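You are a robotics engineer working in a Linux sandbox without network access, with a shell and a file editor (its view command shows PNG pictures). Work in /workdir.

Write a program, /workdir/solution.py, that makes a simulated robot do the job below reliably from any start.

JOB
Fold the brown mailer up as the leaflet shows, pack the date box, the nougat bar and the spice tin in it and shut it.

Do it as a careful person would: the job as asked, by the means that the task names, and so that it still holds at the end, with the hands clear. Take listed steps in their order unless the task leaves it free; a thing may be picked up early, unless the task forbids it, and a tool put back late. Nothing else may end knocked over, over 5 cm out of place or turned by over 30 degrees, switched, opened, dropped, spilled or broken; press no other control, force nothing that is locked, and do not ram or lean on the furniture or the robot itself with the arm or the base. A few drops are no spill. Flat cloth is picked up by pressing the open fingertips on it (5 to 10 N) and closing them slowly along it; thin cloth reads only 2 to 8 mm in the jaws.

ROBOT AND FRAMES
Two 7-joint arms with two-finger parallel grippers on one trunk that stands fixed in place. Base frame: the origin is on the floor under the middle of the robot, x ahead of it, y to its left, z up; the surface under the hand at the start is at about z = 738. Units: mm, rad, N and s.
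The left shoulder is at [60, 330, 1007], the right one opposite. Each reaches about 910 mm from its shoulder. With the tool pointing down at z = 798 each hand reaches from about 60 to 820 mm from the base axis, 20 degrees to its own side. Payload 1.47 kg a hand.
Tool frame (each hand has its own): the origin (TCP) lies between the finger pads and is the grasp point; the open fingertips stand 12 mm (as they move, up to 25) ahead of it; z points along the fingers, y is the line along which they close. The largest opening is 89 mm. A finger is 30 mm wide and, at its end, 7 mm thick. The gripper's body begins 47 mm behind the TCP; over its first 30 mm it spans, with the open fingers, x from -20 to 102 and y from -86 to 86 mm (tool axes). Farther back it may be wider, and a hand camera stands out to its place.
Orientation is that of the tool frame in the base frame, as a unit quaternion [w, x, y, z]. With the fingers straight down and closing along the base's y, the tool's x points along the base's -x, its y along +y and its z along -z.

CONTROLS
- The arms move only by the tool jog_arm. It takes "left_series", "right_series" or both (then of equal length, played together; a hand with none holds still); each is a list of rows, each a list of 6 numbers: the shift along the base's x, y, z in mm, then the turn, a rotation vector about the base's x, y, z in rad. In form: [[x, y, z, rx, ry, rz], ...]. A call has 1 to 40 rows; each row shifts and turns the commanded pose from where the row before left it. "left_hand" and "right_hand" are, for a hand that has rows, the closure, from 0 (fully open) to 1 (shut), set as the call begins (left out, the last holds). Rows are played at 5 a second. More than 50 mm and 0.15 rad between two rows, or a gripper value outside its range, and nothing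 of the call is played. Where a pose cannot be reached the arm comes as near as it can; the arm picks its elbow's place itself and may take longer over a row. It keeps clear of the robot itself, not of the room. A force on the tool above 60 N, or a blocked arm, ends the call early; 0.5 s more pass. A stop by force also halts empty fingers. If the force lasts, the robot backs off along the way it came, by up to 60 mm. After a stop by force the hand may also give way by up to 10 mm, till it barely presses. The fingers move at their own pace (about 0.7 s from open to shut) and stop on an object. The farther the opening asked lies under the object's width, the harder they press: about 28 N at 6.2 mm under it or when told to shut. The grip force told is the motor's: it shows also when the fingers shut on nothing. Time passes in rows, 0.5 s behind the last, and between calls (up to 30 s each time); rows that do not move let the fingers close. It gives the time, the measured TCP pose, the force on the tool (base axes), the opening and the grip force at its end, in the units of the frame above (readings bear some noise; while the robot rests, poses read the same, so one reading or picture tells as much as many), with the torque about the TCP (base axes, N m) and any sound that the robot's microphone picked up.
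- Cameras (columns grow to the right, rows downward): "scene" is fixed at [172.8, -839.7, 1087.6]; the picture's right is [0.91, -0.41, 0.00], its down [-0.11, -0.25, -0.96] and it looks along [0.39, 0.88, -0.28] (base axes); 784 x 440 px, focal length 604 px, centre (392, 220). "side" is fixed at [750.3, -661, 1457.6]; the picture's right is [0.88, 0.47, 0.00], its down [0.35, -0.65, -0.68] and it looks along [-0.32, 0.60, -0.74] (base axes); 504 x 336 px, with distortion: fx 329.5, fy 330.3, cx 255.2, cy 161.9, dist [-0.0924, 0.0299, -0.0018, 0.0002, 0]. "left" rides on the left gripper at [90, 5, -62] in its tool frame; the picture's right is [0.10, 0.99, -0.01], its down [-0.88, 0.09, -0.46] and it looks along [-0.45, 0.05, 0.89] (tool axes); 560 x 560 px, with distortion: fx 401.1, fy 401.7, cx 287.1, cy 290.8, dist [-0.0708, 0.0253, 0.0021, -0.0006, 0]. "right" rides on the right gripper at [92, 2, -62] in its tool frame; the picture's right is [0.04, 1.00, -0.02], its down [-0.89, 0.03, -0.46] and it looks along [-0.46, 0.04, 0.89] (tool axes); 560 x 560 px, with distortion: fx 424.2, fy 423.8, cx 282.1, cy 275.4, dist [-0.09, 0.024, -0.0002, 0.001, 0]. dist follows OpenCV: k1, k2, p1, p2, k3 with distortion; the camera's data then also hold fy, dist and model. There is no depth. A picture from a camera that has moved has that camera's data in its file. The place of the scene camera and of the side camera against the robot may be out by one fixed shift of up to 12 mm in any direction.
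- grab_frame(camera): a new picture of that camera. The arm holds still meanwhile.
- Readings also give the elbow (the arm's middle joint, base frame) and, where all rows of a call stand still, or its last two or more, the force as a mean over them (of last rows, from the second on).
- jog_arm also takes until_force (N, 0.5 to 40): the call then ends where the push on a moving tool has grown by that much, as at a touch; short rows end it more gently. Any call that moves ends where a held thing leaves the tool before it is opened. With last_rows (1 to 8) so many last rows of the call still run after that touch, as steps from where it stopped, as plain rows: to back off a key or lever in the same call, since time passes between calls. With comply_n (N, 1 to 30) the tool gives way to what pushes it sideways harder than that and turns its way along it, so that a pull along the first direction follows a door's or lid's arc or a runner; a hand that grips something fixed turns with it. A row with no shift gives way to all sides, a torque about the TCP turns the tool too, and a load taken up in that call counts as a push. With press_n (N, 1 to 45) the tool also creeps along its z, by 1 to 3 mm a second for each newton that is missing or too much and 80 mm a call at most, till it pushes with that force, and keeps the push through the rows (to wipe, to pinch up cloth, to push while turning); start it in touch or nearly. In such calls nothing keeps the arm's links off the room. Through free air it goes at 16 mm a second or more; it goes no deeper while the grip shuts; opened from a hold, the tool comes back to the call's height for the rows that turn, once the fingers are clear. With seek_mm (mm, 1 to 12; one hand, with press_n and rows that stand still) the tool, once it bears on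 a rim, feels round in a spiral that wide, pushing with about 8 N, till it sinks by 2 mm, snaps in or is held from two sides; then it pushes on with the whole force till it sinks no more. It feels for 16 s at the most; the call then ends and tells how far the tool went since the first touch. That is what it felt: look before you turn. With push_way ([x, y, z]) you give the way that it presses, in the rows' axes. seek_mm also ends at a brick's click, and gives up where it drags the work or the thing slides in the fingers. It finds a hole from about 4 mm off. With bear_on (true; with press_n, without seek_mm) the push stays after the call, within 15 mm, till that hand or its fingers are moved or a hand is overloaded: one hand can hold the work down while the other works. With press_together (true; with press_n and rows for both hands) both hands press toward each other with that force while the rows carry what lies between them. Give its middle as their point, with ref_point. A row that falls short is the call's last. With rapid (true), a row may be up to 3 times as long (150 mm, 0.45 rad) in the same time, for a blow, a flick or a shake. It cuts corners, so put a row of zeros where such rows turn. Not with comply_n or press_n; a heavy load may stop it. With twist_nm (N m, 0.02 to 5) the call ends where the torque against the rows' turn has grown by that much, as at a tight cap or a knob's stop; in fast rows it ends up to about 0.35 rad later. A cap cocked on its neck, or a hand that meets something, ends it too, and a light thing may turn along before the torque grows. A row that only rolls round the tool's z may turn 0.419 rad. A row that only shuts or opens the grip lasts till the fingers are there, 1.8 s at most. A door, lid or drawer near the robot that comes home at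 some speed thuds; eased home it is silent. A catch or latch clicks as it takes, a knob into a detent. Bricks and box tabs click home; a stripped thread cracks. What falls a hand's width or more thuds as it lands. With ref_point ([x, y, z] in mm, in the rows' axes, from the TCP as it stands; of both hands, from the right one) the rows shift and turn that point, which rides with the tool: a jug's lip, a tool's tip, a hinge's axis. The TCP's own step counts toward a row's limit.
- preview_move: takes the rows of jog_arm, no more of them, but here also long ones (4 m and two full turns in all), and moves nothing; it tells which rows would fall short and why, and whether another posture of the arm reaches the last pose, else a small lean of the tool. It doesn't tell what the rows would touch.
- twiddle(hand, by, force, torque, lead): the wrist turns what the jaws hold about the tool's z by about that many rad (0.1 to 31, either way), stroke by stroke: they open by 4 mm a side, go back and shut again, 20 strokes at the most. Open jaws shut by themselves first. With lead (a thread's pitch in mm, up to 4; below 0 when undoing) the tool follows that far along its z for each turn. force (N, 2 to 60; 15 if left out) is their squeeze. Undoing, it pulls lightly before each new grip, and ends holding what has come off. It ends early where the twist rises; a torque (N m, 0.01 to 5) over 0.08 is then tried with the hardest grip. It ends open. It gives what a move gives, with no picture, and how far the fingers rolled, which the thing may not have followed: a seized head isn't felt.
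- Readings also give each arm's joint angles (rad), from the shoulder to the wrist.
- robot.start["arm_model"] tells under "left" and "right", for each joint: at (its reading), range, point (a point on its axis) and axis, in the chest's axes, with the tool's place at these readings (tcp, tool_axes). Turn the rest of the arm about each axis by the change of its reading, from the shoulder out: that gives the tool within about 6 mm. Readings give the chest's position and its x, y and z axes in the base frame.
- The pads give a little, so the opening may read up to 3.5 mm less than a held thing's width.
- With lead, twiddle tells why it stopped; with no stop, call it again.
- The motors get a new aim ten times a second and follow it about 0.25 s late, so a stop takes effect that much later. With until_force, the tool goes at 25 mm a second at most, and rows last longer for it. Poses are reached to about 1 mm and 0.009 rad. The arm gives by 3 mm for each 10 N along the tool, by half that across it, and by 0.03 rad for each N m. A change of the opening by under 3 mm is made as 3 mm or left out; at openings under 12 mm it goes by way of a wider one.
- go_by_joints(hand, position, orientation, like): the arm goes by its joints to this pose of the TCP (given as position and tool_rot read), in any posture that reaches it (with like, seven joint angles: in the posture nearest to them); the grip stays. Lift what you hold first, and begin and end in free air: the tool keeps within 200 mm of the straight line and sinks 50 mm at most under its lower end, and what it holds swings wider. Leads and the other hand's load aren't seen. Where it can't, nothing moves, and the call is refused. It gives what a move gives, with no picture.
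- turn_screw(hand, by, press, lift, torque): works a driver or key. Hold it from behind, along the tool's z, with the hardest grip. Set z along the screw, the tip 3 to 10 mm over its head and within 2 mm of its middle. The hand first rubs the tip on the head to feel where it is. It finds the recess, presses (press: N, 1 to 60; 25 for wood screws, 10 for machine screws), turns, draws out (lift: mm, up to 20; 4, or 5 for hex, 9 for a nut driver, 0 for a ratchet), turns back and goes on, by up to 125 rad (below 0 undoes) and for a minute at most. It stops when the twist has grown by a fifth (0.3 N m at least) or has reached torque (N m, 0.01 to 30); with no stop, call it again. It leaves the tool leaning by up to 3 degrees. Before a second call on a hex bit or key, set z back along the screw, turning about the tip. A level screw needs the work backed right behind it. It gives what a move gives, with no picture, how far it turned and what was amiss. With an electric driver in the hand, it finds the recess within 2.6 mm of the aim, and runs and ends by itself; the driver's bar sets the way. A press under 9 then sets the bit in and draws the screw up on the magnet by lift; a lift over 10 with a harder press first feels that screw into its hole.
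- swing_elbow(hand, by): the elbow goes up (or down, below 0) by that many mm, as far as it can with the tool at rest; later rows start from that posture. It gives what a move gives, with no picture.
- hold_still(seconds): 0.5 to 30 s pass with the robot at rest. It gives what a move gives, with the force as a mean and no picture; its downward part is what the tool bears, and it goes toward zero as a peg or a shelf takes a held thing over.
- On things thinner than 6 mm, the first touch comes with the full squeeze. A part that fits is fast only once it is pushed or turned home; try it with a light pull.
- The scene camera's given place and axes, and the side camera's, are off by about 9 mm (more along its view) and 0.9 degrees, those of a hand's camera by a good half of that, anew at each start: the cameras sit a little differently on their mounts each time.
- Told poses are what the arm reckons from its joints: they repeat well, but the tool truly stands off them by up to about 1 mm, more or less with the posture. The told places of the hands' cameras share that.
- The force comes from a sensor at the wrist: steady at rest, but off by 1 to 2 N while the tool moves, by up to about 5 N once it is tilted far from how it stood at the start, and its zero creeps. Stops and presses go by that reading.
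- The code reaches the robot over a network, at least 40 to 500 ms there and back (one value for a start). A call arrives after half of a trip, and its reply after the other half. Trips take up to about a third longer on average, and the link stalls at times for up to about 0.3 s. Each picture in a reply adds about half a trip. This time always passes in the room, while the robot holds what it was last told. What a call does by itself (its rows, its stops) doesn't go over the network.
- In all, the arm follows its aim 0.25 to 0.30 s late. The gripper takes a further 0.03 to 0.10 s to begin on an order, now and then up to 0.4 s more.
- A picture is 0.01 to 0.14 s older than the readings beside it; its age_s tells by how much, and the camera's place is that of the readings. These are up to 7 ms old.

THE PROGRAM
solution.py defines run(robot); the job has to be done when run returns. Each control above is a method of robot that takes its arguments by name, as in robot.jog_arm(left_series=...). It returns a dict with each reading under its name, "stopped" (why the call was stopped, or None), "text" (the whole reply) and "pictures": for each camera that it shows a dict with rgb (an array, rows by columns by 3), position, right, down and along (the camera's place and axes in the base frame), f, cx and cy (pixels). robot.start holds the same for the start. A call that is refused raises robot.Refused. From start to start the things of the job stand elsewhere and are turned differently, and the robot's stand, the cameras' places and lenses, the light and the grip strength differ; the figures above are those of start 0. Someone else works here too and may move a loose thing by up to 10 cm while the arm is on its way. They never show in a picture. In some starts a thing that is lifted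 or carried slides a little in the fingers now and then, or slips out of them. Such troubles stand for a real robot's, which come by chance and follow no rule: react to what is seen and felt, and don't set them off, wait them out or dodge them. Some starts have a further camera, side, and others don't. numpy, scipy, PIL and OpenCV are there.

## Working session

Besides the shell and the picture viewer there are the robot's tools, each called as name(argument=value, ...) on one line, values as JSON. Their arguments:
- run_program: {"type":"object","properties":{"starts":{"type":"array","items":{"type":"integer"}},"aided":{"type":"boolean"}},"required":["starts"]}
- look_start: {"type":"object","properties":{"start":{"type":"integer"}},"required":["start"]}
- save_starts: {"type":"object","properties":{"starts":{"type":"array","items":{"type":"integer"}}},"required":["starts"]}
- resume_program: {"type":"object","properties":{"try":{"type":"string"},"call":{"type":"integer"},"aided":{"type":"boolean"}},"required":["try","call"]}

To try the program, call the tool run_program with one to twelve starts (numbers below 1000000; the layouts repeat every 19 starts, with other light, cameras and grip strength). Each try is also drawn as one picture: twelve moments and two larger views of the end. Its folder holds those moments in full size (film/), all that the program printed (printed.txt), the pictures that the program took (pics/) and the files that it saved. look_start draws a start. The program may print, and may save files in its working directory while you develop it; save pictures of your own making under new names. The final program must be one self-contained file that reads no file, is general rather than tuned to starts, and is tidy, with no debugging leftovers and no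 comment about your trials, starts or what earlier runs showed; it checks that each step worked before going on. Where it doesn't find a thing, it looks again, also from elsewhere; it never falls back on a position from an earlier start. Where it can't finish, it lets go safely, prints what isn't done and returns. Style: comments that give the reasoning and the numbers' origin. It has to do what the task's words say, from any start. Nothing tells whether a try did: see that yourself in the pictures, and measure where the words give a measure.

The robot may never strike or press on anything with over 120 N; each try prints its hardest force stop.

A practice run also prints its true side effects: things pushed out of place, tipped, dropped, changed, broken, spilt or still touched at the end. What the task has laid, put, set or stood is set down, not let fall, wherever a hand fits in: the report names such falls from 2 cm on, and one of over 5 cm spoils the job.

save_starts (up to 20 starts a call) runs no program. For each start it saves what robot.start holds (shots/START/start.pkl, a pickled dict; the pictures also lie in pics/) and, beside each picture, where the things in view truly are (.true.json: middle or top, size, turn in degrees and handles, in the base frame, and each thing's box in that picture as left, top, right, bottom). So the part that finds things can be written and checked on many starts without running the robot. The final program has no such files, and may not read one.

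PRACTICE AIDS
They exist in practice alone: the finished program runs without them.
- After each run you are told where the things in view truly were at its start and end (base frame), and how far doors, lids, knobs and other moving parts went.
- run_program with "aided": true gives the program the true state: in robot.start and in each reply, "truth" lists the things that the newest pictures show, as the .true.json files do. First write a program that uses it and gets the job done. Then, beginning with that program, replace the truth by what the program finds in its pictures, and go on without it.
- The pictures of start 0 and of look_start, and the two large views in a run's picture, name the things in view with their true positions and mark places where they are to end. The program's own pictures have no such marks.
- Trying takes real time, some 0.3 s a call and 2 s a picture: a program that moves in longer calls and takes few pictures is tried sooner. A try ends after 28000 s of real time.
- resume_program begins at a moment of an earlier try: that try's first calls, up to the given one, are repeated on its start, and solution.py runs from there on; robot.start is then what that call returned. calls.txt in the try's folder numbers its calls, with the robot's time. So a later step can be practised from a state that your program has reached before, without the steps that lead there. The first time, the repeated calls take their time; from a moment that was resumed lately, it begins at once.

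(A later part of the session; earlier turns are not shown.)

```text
truly, at the start (base frame, mm): brown mailer middle [526.0, -83.0, 740.0], turned 13.0 degrees; date box middle [646.0, 200.0, 747.0], turned -87.0 degrees; brown mailer inside top [525.0, -79.0, 741.0], turned 13.0 degrees; nougat bar middle [544.0, -395.0, 747.0], turned -104.0 degrees; spice tin middle [423.0, -280.0, 748.0], turned 29.0 degrees; brown mailer tuck flap middle [470.0, 160.0, 740.0], turned to -0.0 degrees (shut 90.0, open 0.0); brown mailer lid middle [488.0, 82.0, 740.0], turned to -0.0 degrees (shut 90.0, open 0.0); brown mailer left lid wing middle [390.0, 60.0, 740.0], turned to 0.0 degrees (shut 90.0, open 0.0); brown mailer back wall middle [507.0, 0.0, 740.0], turned to -0.0 degrees (shut 90.0, open 0.0); brown mailer right lid wing middle [586.0, 105.0, 740.0], turned to 0.0 degrees (shut 90.0, open 0.0); brown mailer left back ear middle [398.0, -26.0, 740.0], turned to 0.0 degrees (shut 90.0, open 0.0); brown mailer right back ear middle [617.0, 24.0, 740.0], turned to 0.0 degrees (shut 90.0, open 0.0); brown mailer left outer wall middle [409.0, -110.0, 740.0], turned to -0.0 degrees (shut 90.0, open 0.0); brown mailer left front ear middle [436.0, -190.0, 740.0], turned to -0.0 degrees (shut 90.0, open 0.0); brown mailer left wall top middle [378.0, -117.0, 740.0], turned to -0.0 degrees (shut 90.0, open 0.0); brown mailer right outer wall middle [643.0, -56.0, 740.0], turned to -0.0 degrees (shut 90.0, open 0.0)
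truly, at the end (base frame, mm): brown mailer middle [498.0, 6.0, 740.0], turned 86.0 degrees; date box middle [467.0, 10.0, 750.0], turned -94.0 degrees; brown mailer inside top [494.0, 7.0, 741.0], turned 86.0 degrees; nougat bar middle [516.0, 6.0, 750.0], turned -95.0 degrees; spice tin middle [485.0, 9.0, 769.0], turned 27.0 degrees; brown mailer right wall top middle [504.0, 94.0, 798.0], turned to 90.0 degrees (shut 90.0, open 0.0); brown mailer left wall top middle [492.0, -81.0, 798.0], turned to 89.2 degrees (shut 90.0, open 0.0); brown mailer left front ear middle [523.0, -83.0, 768.0], turned to 89.5 degrees (shut 90.0, open 0.0); brown mailer right outer wall middle [504.0, 97.0, 769.0], turned to 89.5 degrees (shut 90.0, open 0.0); brown mailer right front ear middle [536.0, 92.0, 768.0], turned to 89.5 degrees (shut 90.0, open 0.0); brown mailer left outer wall middle [491.0, -84.0, 769.0], turned to 89.5 degrees (shut 90.0, open 0.0); brown mailer right inner wall middle [503.0, 90.0, 769.0], turned to 89.3 degrees (shut 90.0, open 0.0); brown mailer right lid wing middle [503.0, 86.0, 774.0], turned to 90.4 degrees (shut 90.0, open 0.0); brown mailer left lid wing middle [492.0, -73.0, 774.0], turned to 89.3 degrees (shut 90.0, open 0.0); brown mailer left inner wall middle [492.0, -77.0, 769.0], turned to 90.1 degrees (shut 90.0, open 0.0); brown mailer right back ear middle [473.0, 96.0, 767.0], turned to 89.5 degrees (shut 90.0, open 0.0)
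truly, parts that move: brown mailer tuck flap turns from 90 (shut) to 0 (open) degrees: -0 at the start, -0 to 116.3 on the way, 88.2 at the end; brown mailer lid turns from 90 (shut) to 0 (open) degrees: -0 at the start, -73.6 to 91.5 on the way, 91.4 at the end; brown mailer left lid wing turns from 90 (shut) to 0 (open) degrees: 0 at the start, -0.1 to 150.6 on the way, 89.3 at the end; brown mailer back wall turns from 90 (shut) to 0 (open) degrees: -0 at the start, -0 to 131.4 on the way, 91 at the end; brown mailer right lid wing turns from 90 (shut) to 0 (open) degrees: 0 at the start, 0 to 152.2 on the way, 90.4 at the end; brown mailer left back ear turns from 90 (shut) to 0 (open) degrees: 0 at the start, 0 to 148.9 on the way, 89.5 at the end; brown mailer right back ear turns from 90 (shut) to 0 (open) degrees: 0 at the start, 0 to 149 on the way, 89.5 at the end; brown mailer left outer wall turns from 90 (shut) to 0 (open) degrees: -0 at the start, -0 to 90 on the way, 89.5 at the end
The mailer is folded, packed and shut.

start 193: the program ran to its end; ended at 1435 s after 716 calls; force stops 0; side effects: none; picture: runs/102_start193/film.png
truly, at the start (base frame, mm): brown mailer middle [509.0, -17.0, 738.0], turned 79.0 degrees; date box middle [660.0, -304.0, 746.0], turned -171.0 degrees; brown mailer inside top [505.0, -17.0, 740.0], turned 79.0 degrees; nougat bar middle [598.0, 266.0, 745.0], turned 155.0 degrees; spice tin middle [515.0, -311.0, 746.0], turned -100.0 degrees; brown mailer right inner wall middle [545.0, 163.0, 738.0], turned to 0.0 degrees (shut 90.0, open 0.0); brown mailer right wall top middle [539.0, 132.0, 738.0], turned to 0.0 degrees (shut 90.0, open 0.0); brown mailer right outer wall middle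 [533.0, 100.0, 738.0], turned to -0.0 degrees (shut 90.0, open 0.0); brown mailer right back ear middle [449.0, 109.0, 738.0], turned to 0.0 degrees (shut 90.0, open 0.0); brown mailer right front ear middle [614.0, 76.0, 738.0], turned to -0.0 degrees (shut 90.0, open 0.0); brown mailer right lid wing middle [362.0, 115.0, 738.0], turned to 0.0 degrees (shut 90.0, open 0.0); brown mailer left inner wall middle [473.0, -198.0, 738.0], turned to 0.0 degrees (shut 90.0, open 0.0); brown mailer left wall top middle [479.0, -167.0, 738.0], turned to 0.0 degrees (shut 90.0, open 0.0); brown mailer left outer wall middle [485.0, -135.0, 738.0], turned to -0.0 degrees (shut 90.0, open 0.0); brown mailer back wall middle [425.0, 0.0, 738.0], turned to -0.0 degrees (shut 90.0, open 0.0); brown mailer left back ear middle [404.0, -111.0, 738.0], turned to 0.0 degrees (shut 90.0, open 0.0)
truly, at the end (base frame, mm): brown mailer middle [505.0, 19.0, 738.0], turned 89.0 degrees; date box middle [478.0, 21.0, 749.0], turned -91.0 degrees; brown mailer inside top [501.0, 19.0, 740.0], turned 89.0 degrees; nougat bar middle [527.0, 20.0, 748.0], turned 89.0 degrees; spice tin middle [492.0, 20.0, 767.0], turned -131.0 degrees; brown mailer left wall top middle [503.0, -68.0, 797.0], turned to 86.5 degrees (shut 90.0, open 0.0); brown mailer right wall top middle [506.0, 107.0, 797.0], turned to 89.6 degrees (shut 90.0, open 0.0); brown mailer left front ear middle [535.0, -69.0, 766.0], turned to 89.5 degrees (shut 90.0, open 0.0); brown mailer right front ear middle [538.0, 106.0, 766.0], turned to 89.5 degrees (shut 90.0, open 0.0); brown mailer right outer wall middle [506.0, 110.0, 768.0], turned to 89.5 degrees (shut 90.0, open 0.0); brown mailer left outer wall middle [503.0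, -72.0, 768.0], turned to 89.5 degrees (shut 90.0, open 0.0); brown mailer left inner wall middle [504.0, -65.0, 768.0], turned to 92.8 degrees (shut 90.0, open 0.0); brown mailer left lid wing middle [503.0, -60.0, 773.0], turned to 89.7 degrees (shut 90.0, open 0.0); brown mailer right lid wing middle [506.0, 99.0, 773.0], turned to 89.8 degrees (shut 90.0, open 0.0); brown mailer right inner wall middle [506.0, 103.0, 768.0], turned to 89.7 degrees (shut 90.0, open 0.0); brown mailer right back ear middle [475.0, 107.0, 766.0], turned to 89.5 degrees (shut 90.0, open 0.0)
truly, parts that move: brown mailer right inner wall turns from 90 (shut) to 0 (open) degrees: 0 at the start, 0 to 102.8 on the way, 89.7 at the end; brown mailer right wall top turns from 90 (shut) to 0 (open) degrees: 0 at the start, -0.3 to 99.5 on the way, 89.6 at the end; brown mailer right outer wall turns from 90 (shut) to 0 (open) degrees: -0 at the start, -0.3 to 90.4 on the way, 89.5 at the end; brown mailer right back ear turns from 90 (shut) to 0 (open) degrees: 0 at the start, 0 to 149.3 on the way, 89.5 at the end; brown mailer right front ear turns from 90 (shut) to 0 (open) degrees: -0 at the start, -0.6 to 152.1 on the way, 89.5 at the end; brown mailer right lid wing turns from 90 (shut) to 0 (open) degrees: 0 at the start, 0 to 151.4 on the way, 89.8 at the end; brown mailer left inner wall turns from 90 (shut) to 0 (open) degrees: 0 at the start, 0 to 109.4 on the way, 92.8 at the end; brown mailer left wall top turns from 90 (shut) to 0 (open) degrees: 0 at the start, -0.3 to 98.7 on the way, 86.5 at the end
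The mailer is folded, packed and shut.

start 197: the program ran to its end; ended at 1340 s after 666 calls; force stops 0; side effects: none; picture: runs/102_start197/film.png
truly, at the start (base frame, mm): brown mailer middle [487.0, 98.0, 736.0], turned -167.0 degrees; date box middle [582.0, -391.0, 744.0], turned 117.0 degrees; brown mailer inside top [488.0, 94.0, 738.0], turned -167.0 degrees; nougat bar middle [539.0, 413.0, 743.0], turned -158.0 degrees; spice tin middle [472.0, -254.0, 744.0], turned 109.0 degrees; brown mailer right lid wing middle [427.0, -91.0, 736.0], turned to 0.0 degrees (shut 90.0, open 0.0); brown mailer tuck flap middle [544.0, -145.0, 736.0], turned to -0.0 degrees (shut 90.0, open 0.0); brown mailer lid middle [525.0, -67.0, 736.0], turned to -0.0 degrees (shut 90.0, open 0.0); brown mailer right back ear middle [397.0, -9.0, 736.0], turned to 0.0 degrees (shut 90.0, open 0.0); brown mailer back wall middle [506.0, 15.0, 736.0], turned to -0.0 degrees (shut 90.0, open 0.0); brown mailer front wall middle [467.0, 181.0, 736.0], turned to 0.0 degrees (shut 90.0, open 0.0); brown mailer left lid wing middle [624.0, -45.0, 736.0], turned to 0.0 degrees (shut 90.0, open 0.0); brown mailer right front ear middle [358.0, 155.0, 736.0], turned to -0.0 degrees (shut 90.0, open 0.0); brown mailer right outer wall middle [370.0, 71.0, 736.0], turned to -0.0 degrees (shut 90.0, open 0.0); brown mailer right wall top middle [338.0, 64.0, 736.0], turned to -0.0 degrees (shut 90.0, open 0.0); brown mailer right inner wall middle [307.0, 56.0, 736.0], turned to -0.0 degrees (shut 90.0, open 0.0)
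truly, at the end (base frame, mm): brown mailer middle [507.0, 8.0, 736.0], turned 88.0 degrees; date box middle [480.0, 6.0, 747.0], turned 88.0 degrees; brown mailer inside top [503.0, 8.0, 738.0], turned 88.0 degrees; nougat bar middle [528.0, 9.0, 746.0], turned -92.0 degrees; spice tin middle [497.0, 7.0, 765.0], turned 107.0 degrees; brown mailer right wall top middle [510.0, 95.0, 794.0], turned to 92.6 degrees (shut 90.0, open 0.0); brown mailer left wall top middle [505.0, -80.0, 794.0], turned to 89.3 degrees (shut 90.0, open 0.0); brown mailer right front ear middle [542.0, 94.0, 764.0], turned to 89.5 degrees (shut 90.0, open 0.0); brown mailer right outer wall middle [510.0, 99.0, 766.0], turned to 89.5 degrees (shut 90.0, open 0.0); brown mailer left front ear middle [537.0, -81.0, 764.0], turned to 89.5 degrees (shut 90.0, open 0.0); brown mailer left outer wall middle [505.0, -84.0, 766.0], turned to 89.5 degrees (shut 90.0, open 0.0); brown mailer right lid wing middle [509.0, 87.0, 771.0], turned to 90.0 degrees (shut 90.0, open 0.0); brown mailer right inner wall middle [510.0, 91.0, 765.0], turned to 86.7 degrees (shut 90.0, open 0.0); brown mailer left inner wall middle [505.0, -76.0, 766.0], turned to 90.0 degrees (shut 90.0, open 0.0); brown mailer left lid wing middle [505.0, -72.0, 771.0], turned to 90.7 degrees (shut 90.0, open 0.0); brown mailer right back ear middle [479.0, 96.0, 763.0], turned to 89.5 degrees (shut 90.0, open 0.0)
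truly, parts that move: brown mailer right lid wing turns from 90 (shut) to 0 (open) degrees: 0 at the start, 0 to 151.9 on the way, 90 at the end; brown mailer tuck flap turns from 90 (shut) to 0 (open) degrees: -0 at the start, -0 to 115.2 on the way, 88.4 at the end; brown mailer lid turns from 90 (shut) to 0 (open) degrees: -0 at the start, -71.8 to 91.2 on the way, 91.2 at the end; brown mailer right back ear turns from 90 (shut) to 0 (open) degrees: 0 at the start, 0 to 150.5 on the way, 89.5 at the end; brown mailer back wall turns from 90 (shut) to 0 (open) degrees: -0 at the start, -0 to 130.3 on the way, 91.2 at the end; brown mailer front wall turns from 90 (shut) to 0 (open) degrees: 0 at the start, 0 to 125.9 on the way, 89.2 at the end; brown mailer left lid wing turns from 90 (shut) to 0 (open) degrees: 0 at the start, -0.2 to 152.8 on the way, 90.7 at the end; brown mailer right front ear turns from 90 (shut) to 0 (open) degrees: -0 at the start, -0.8 to 152.9 on the way, 89.5 at the end
The mailer is folded, packed and shut.

start 208: the program ran to its end; ended at 1450 s after 771 calls; force stops 0; side effects: none; picture: runs/102_start208/film.png
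truly, at the start (base frame, mm): brown mailer middle [476.0, -28.0, 750.0], turned -84.0 degrees; date box middle [698.0, 354.0, 758.0], turned -34.0 degrees; brown mailer inside top [480.0, -28.0, 752.0], turned -84.0 degrees; nougat bar middle [491.0, -304.0, 757.0], turned -77.0 degrees; spice tin middle [816.0, -224.0, 757.0], turned -133.0 degrees; brown mailer right inner wall middle [497.0, -211.0, 750.0], turned to 0.0 degrees (shut 90.0, open 0.0); brown mailer right wall top middle [493.0, -179.0, 750.0], turned to 0.0 degrees (shut 90.0, open 0.0); brown mailer right outer wall middle [490.0, -147.0, 750.0], turned to -0.0 degrees (shut 90.0, open 0.0); brown mailer right front ear middle [405.0, -149.0, 750.0], turned to -0.0 degrees (shut 90.0, open 0.0); brown mailer left wall top middle [460.0, 123.0, 750.0], turned to 0.0 degrees (shut 90.0, open 0.0); brown mailer left outer wall middle [463.0, 91.0, 750.0], turned to -0.0 degrees (shut 90.0, open 0.0); brown mailer left inner wall middle [456.0, 155.0, 750.0], turned to 0.0 degrees (shut 90.0, open 0.0); brown mailer left front ear middle [380.0, 74.0, 750.0], turned to -0.0 degrees (shut 90.0, open 0.0); brown mailer left back ear middle [548.0, 93.0, 750.0], turned to 0.0 degrees (shut 90.0, open 0.0); brown mailer right back ear middle [573.0, -130.0, 750.0], turned to 0.0 degrees (shut 90.0, open 0.0); brown mailer front wall middle [392.0, -37.0, 750.0], turned to 0.0 degrees (shut 90.0, open 0.0)
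truly, at the end (base frame, mm): brown mailer middle [508.0, 6.0, 750.0], turned 89.0 degrees; date box middle [477.0, 4.0, 761.0], turned -90.0 degrees; brown mailer inside top [504.0, 6.0, 752.0], turned 89.0 degrees; nougat bar middle [527.0, 5.0, 760.0], turned -90.0 degrees; spice tin middle [498.0, 6.0, 778.0], turned -87.0 degrees; brown mailer right wall top middle [509.0, 94.0, 808.0], turned to 90.8 degrees (shut 90.0, open 0.0); brown mailer left wall top middle [507.0, -82.0, 808.0], turned to 92.2 degrees (shut 90.0, open 0.0); brown mailer right front ear middle [541.0, 93.0, 778.0], turned to 89.5 degrees (shut 90.0, open 0.0); brown mailer right outer wall middle [509.0, 97.0, 779.0], turned to 89.5 degrees (shut 90.0, open 0.0); brown mailer left front ear middle [539.0, -82.0, 778.0], turned to 89.5 degrees (shut 90.0, open 0.0); brown mailer left outer wall middle [507.0, -85.0, 779.0], turned to 89.5 degrees (shut 90.0, open 0.0); brown mailer right lid wing middle [509.0, 85.0, 785.0], turned to 90.4 degrees (shut 90.0, open 0.0); brown mailer right inner wall middle [509.0, 90.0, 780.0], turned to 88.4 degrees (shut 90.0, open 0.0); brown mailer left lid wing middle [507.0, -74.0, 785.0], turned to 88.9 degrees (shut 90.0, open 0.0); brown mailer left inner wall middle [508.0, -78.0, 779.0], turned to 87.1 degrees (shut 90.0, open 0.0); brown mailer right back ear middle [478.0, 94.0, 777.0], turned to 89.5 degrees (shut 90.0, open 0.0)
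truly, parts that move: brown mailer right inner wall turns from 90 (shut) to 0 (open) degrees: 0 at the start, 0 to 107.5 on the way, 88.4 at the end; brown mailer right wall top turns from 90 (shut) to 0 (open) degrees: 0 at the start, -0.4 to 98.7 on the way, 90.8 at the end; brown mailer right outer wall turns from 90 (shut) to 0 (open) degrees: -0 at the start, -0.7 to 90.5 on the way, 89.5 at the end; brown mailer right front ear turns from 90 (shut) to 0 (open) degrees: -0 at the start, -0.6 to 151 on the way, 89.5 at the end; brown mailer left wall top turns from 90 (shut) to 0 (open) degrees: 0 at the start, -0.3 to 98.4 on the way, 92.2 at the end; brown mailer left outer wall turns from 90 (shut) to 0 (open) degrees: -0 at the start, -0.5 to 90.4 on the way, 89.5 at the end; brown mailer left inner wall turns from 90 (shut) to 0 (open) degrees: 0 at the start, 0 to 109.2 on the way, 87.1 at the end; brown mailer left front ear turns from 90 (shut) to 0 (open) degrees: -0 at the start, -0.3 to 153.3 on the way, 89.5 at the end
The mailer is folded, packed and shut.
```

```bash
cd /workdir && ls runs | tail -15 && ls runs/102_start191 && python3 -m py_compile solution.py && wc -l solution.py && grep -nE "open\(|pickle|truth|imread|imwrite|np\.load" solution.py
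```

```text
101_start179
101_start181
101_start185
102_start190
102_start191
102_start193
102_start195
102_start197
102_start198
102_start199
102_start200
102_start201
102_start204
102_start206
102_start208
calls.txt
film
film.png
pics
printed.txt
solution.py
1849 solution.py
```

View /workdir/runs/102_start191/film.png

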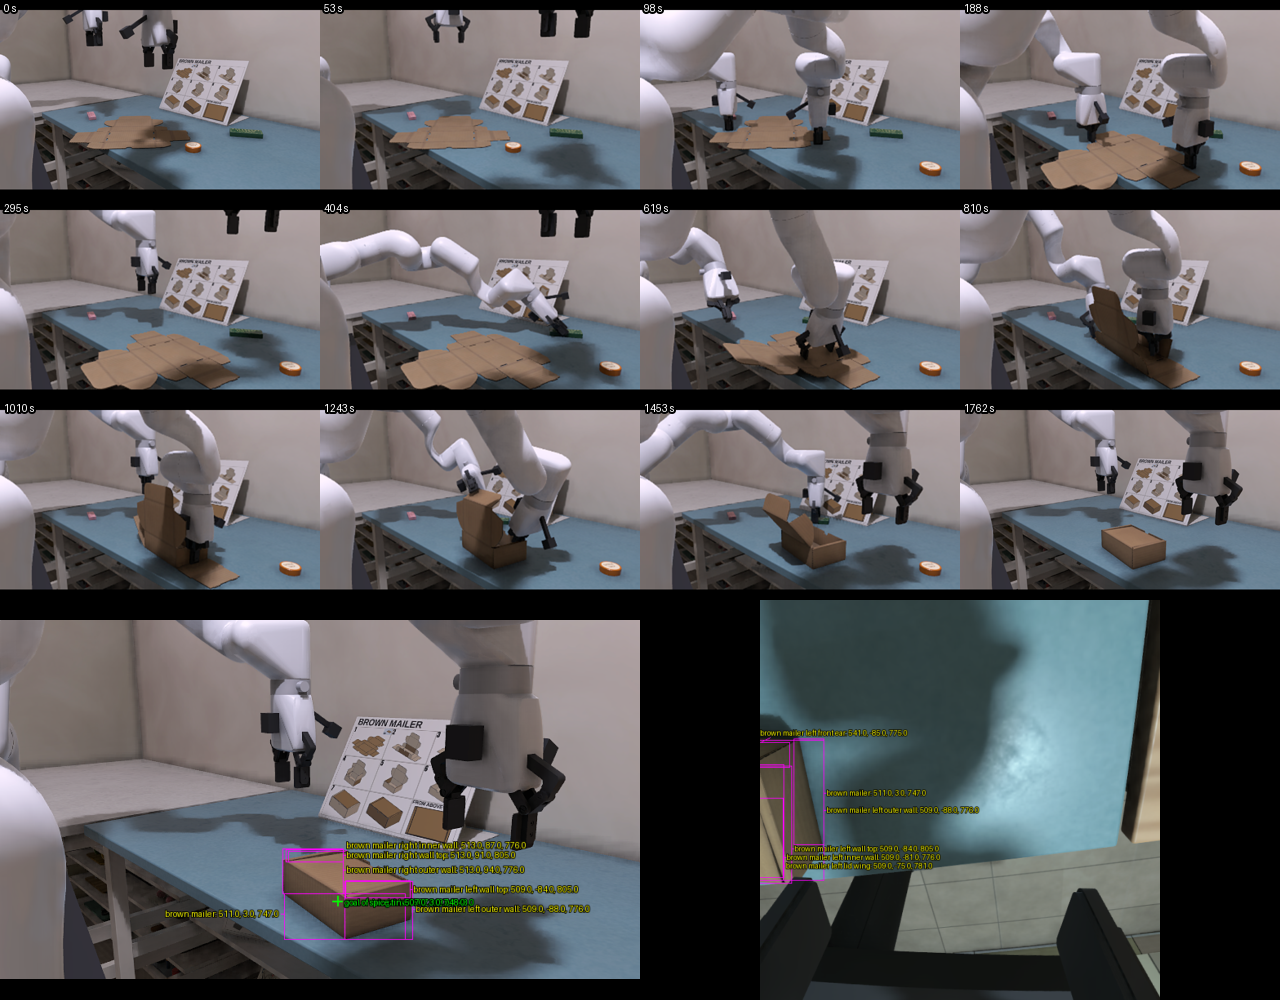

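```bash
cd /workdir && cmp solution.py runs/102_start191/solution.py && echo same; for d in runs/102_*; do echo "== $d"; cat $d/printed.txt | tail -12; done
```

```text
same
== runs/102_start190
The mailer is folded, packed and shut.
== runs/102_start191
Setback while trying to lay the blank out: the good slipped out of the fingers
Setback while trying to lay the blank out: the good slipped out of the fingers
The mailer is folded, packed and shut.
== runs/102_start193
The mailer is folded, packed and shut.
== runs/102_start195
The mailer is folded, packed and shut.
== runs/102_start197
The mailer is folded, packed and shut.
== runs/102_start198
Setback while trying to pack the spice tin: the good slipped out of the fingers
The mailer is folded, packed and shut.
== runs/102_start199
Setback while trying to fold up the front and the back wall: the front crease isn't bent far enough
Setback while trying to fold the tuck flap and the left wing: the left wing crease isn't bent far enough
Setback while trying to fold the right wing and lean the lid back: the right wing crease isn't bent far enough
The mailer is folded, packed and shut.
== runs/102_start200
The mailer is folded, packed and shut.
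== runs/102_start201
Setback while trying to pack the date box: the date box doesn't show in the box
Setback while trying to pack the date box: the date box doesn't show in the box
The mailer is folded, packed and shut.
== runs/102_start204
The mailer is folded, packed and shut.
== runs/102_start206
Setback while trying to pack the date box: the date box isn't between the fingers
The mailer is folded, packed and shut.
== runs/102_start208
The mailer is folded, packed and shut.
```

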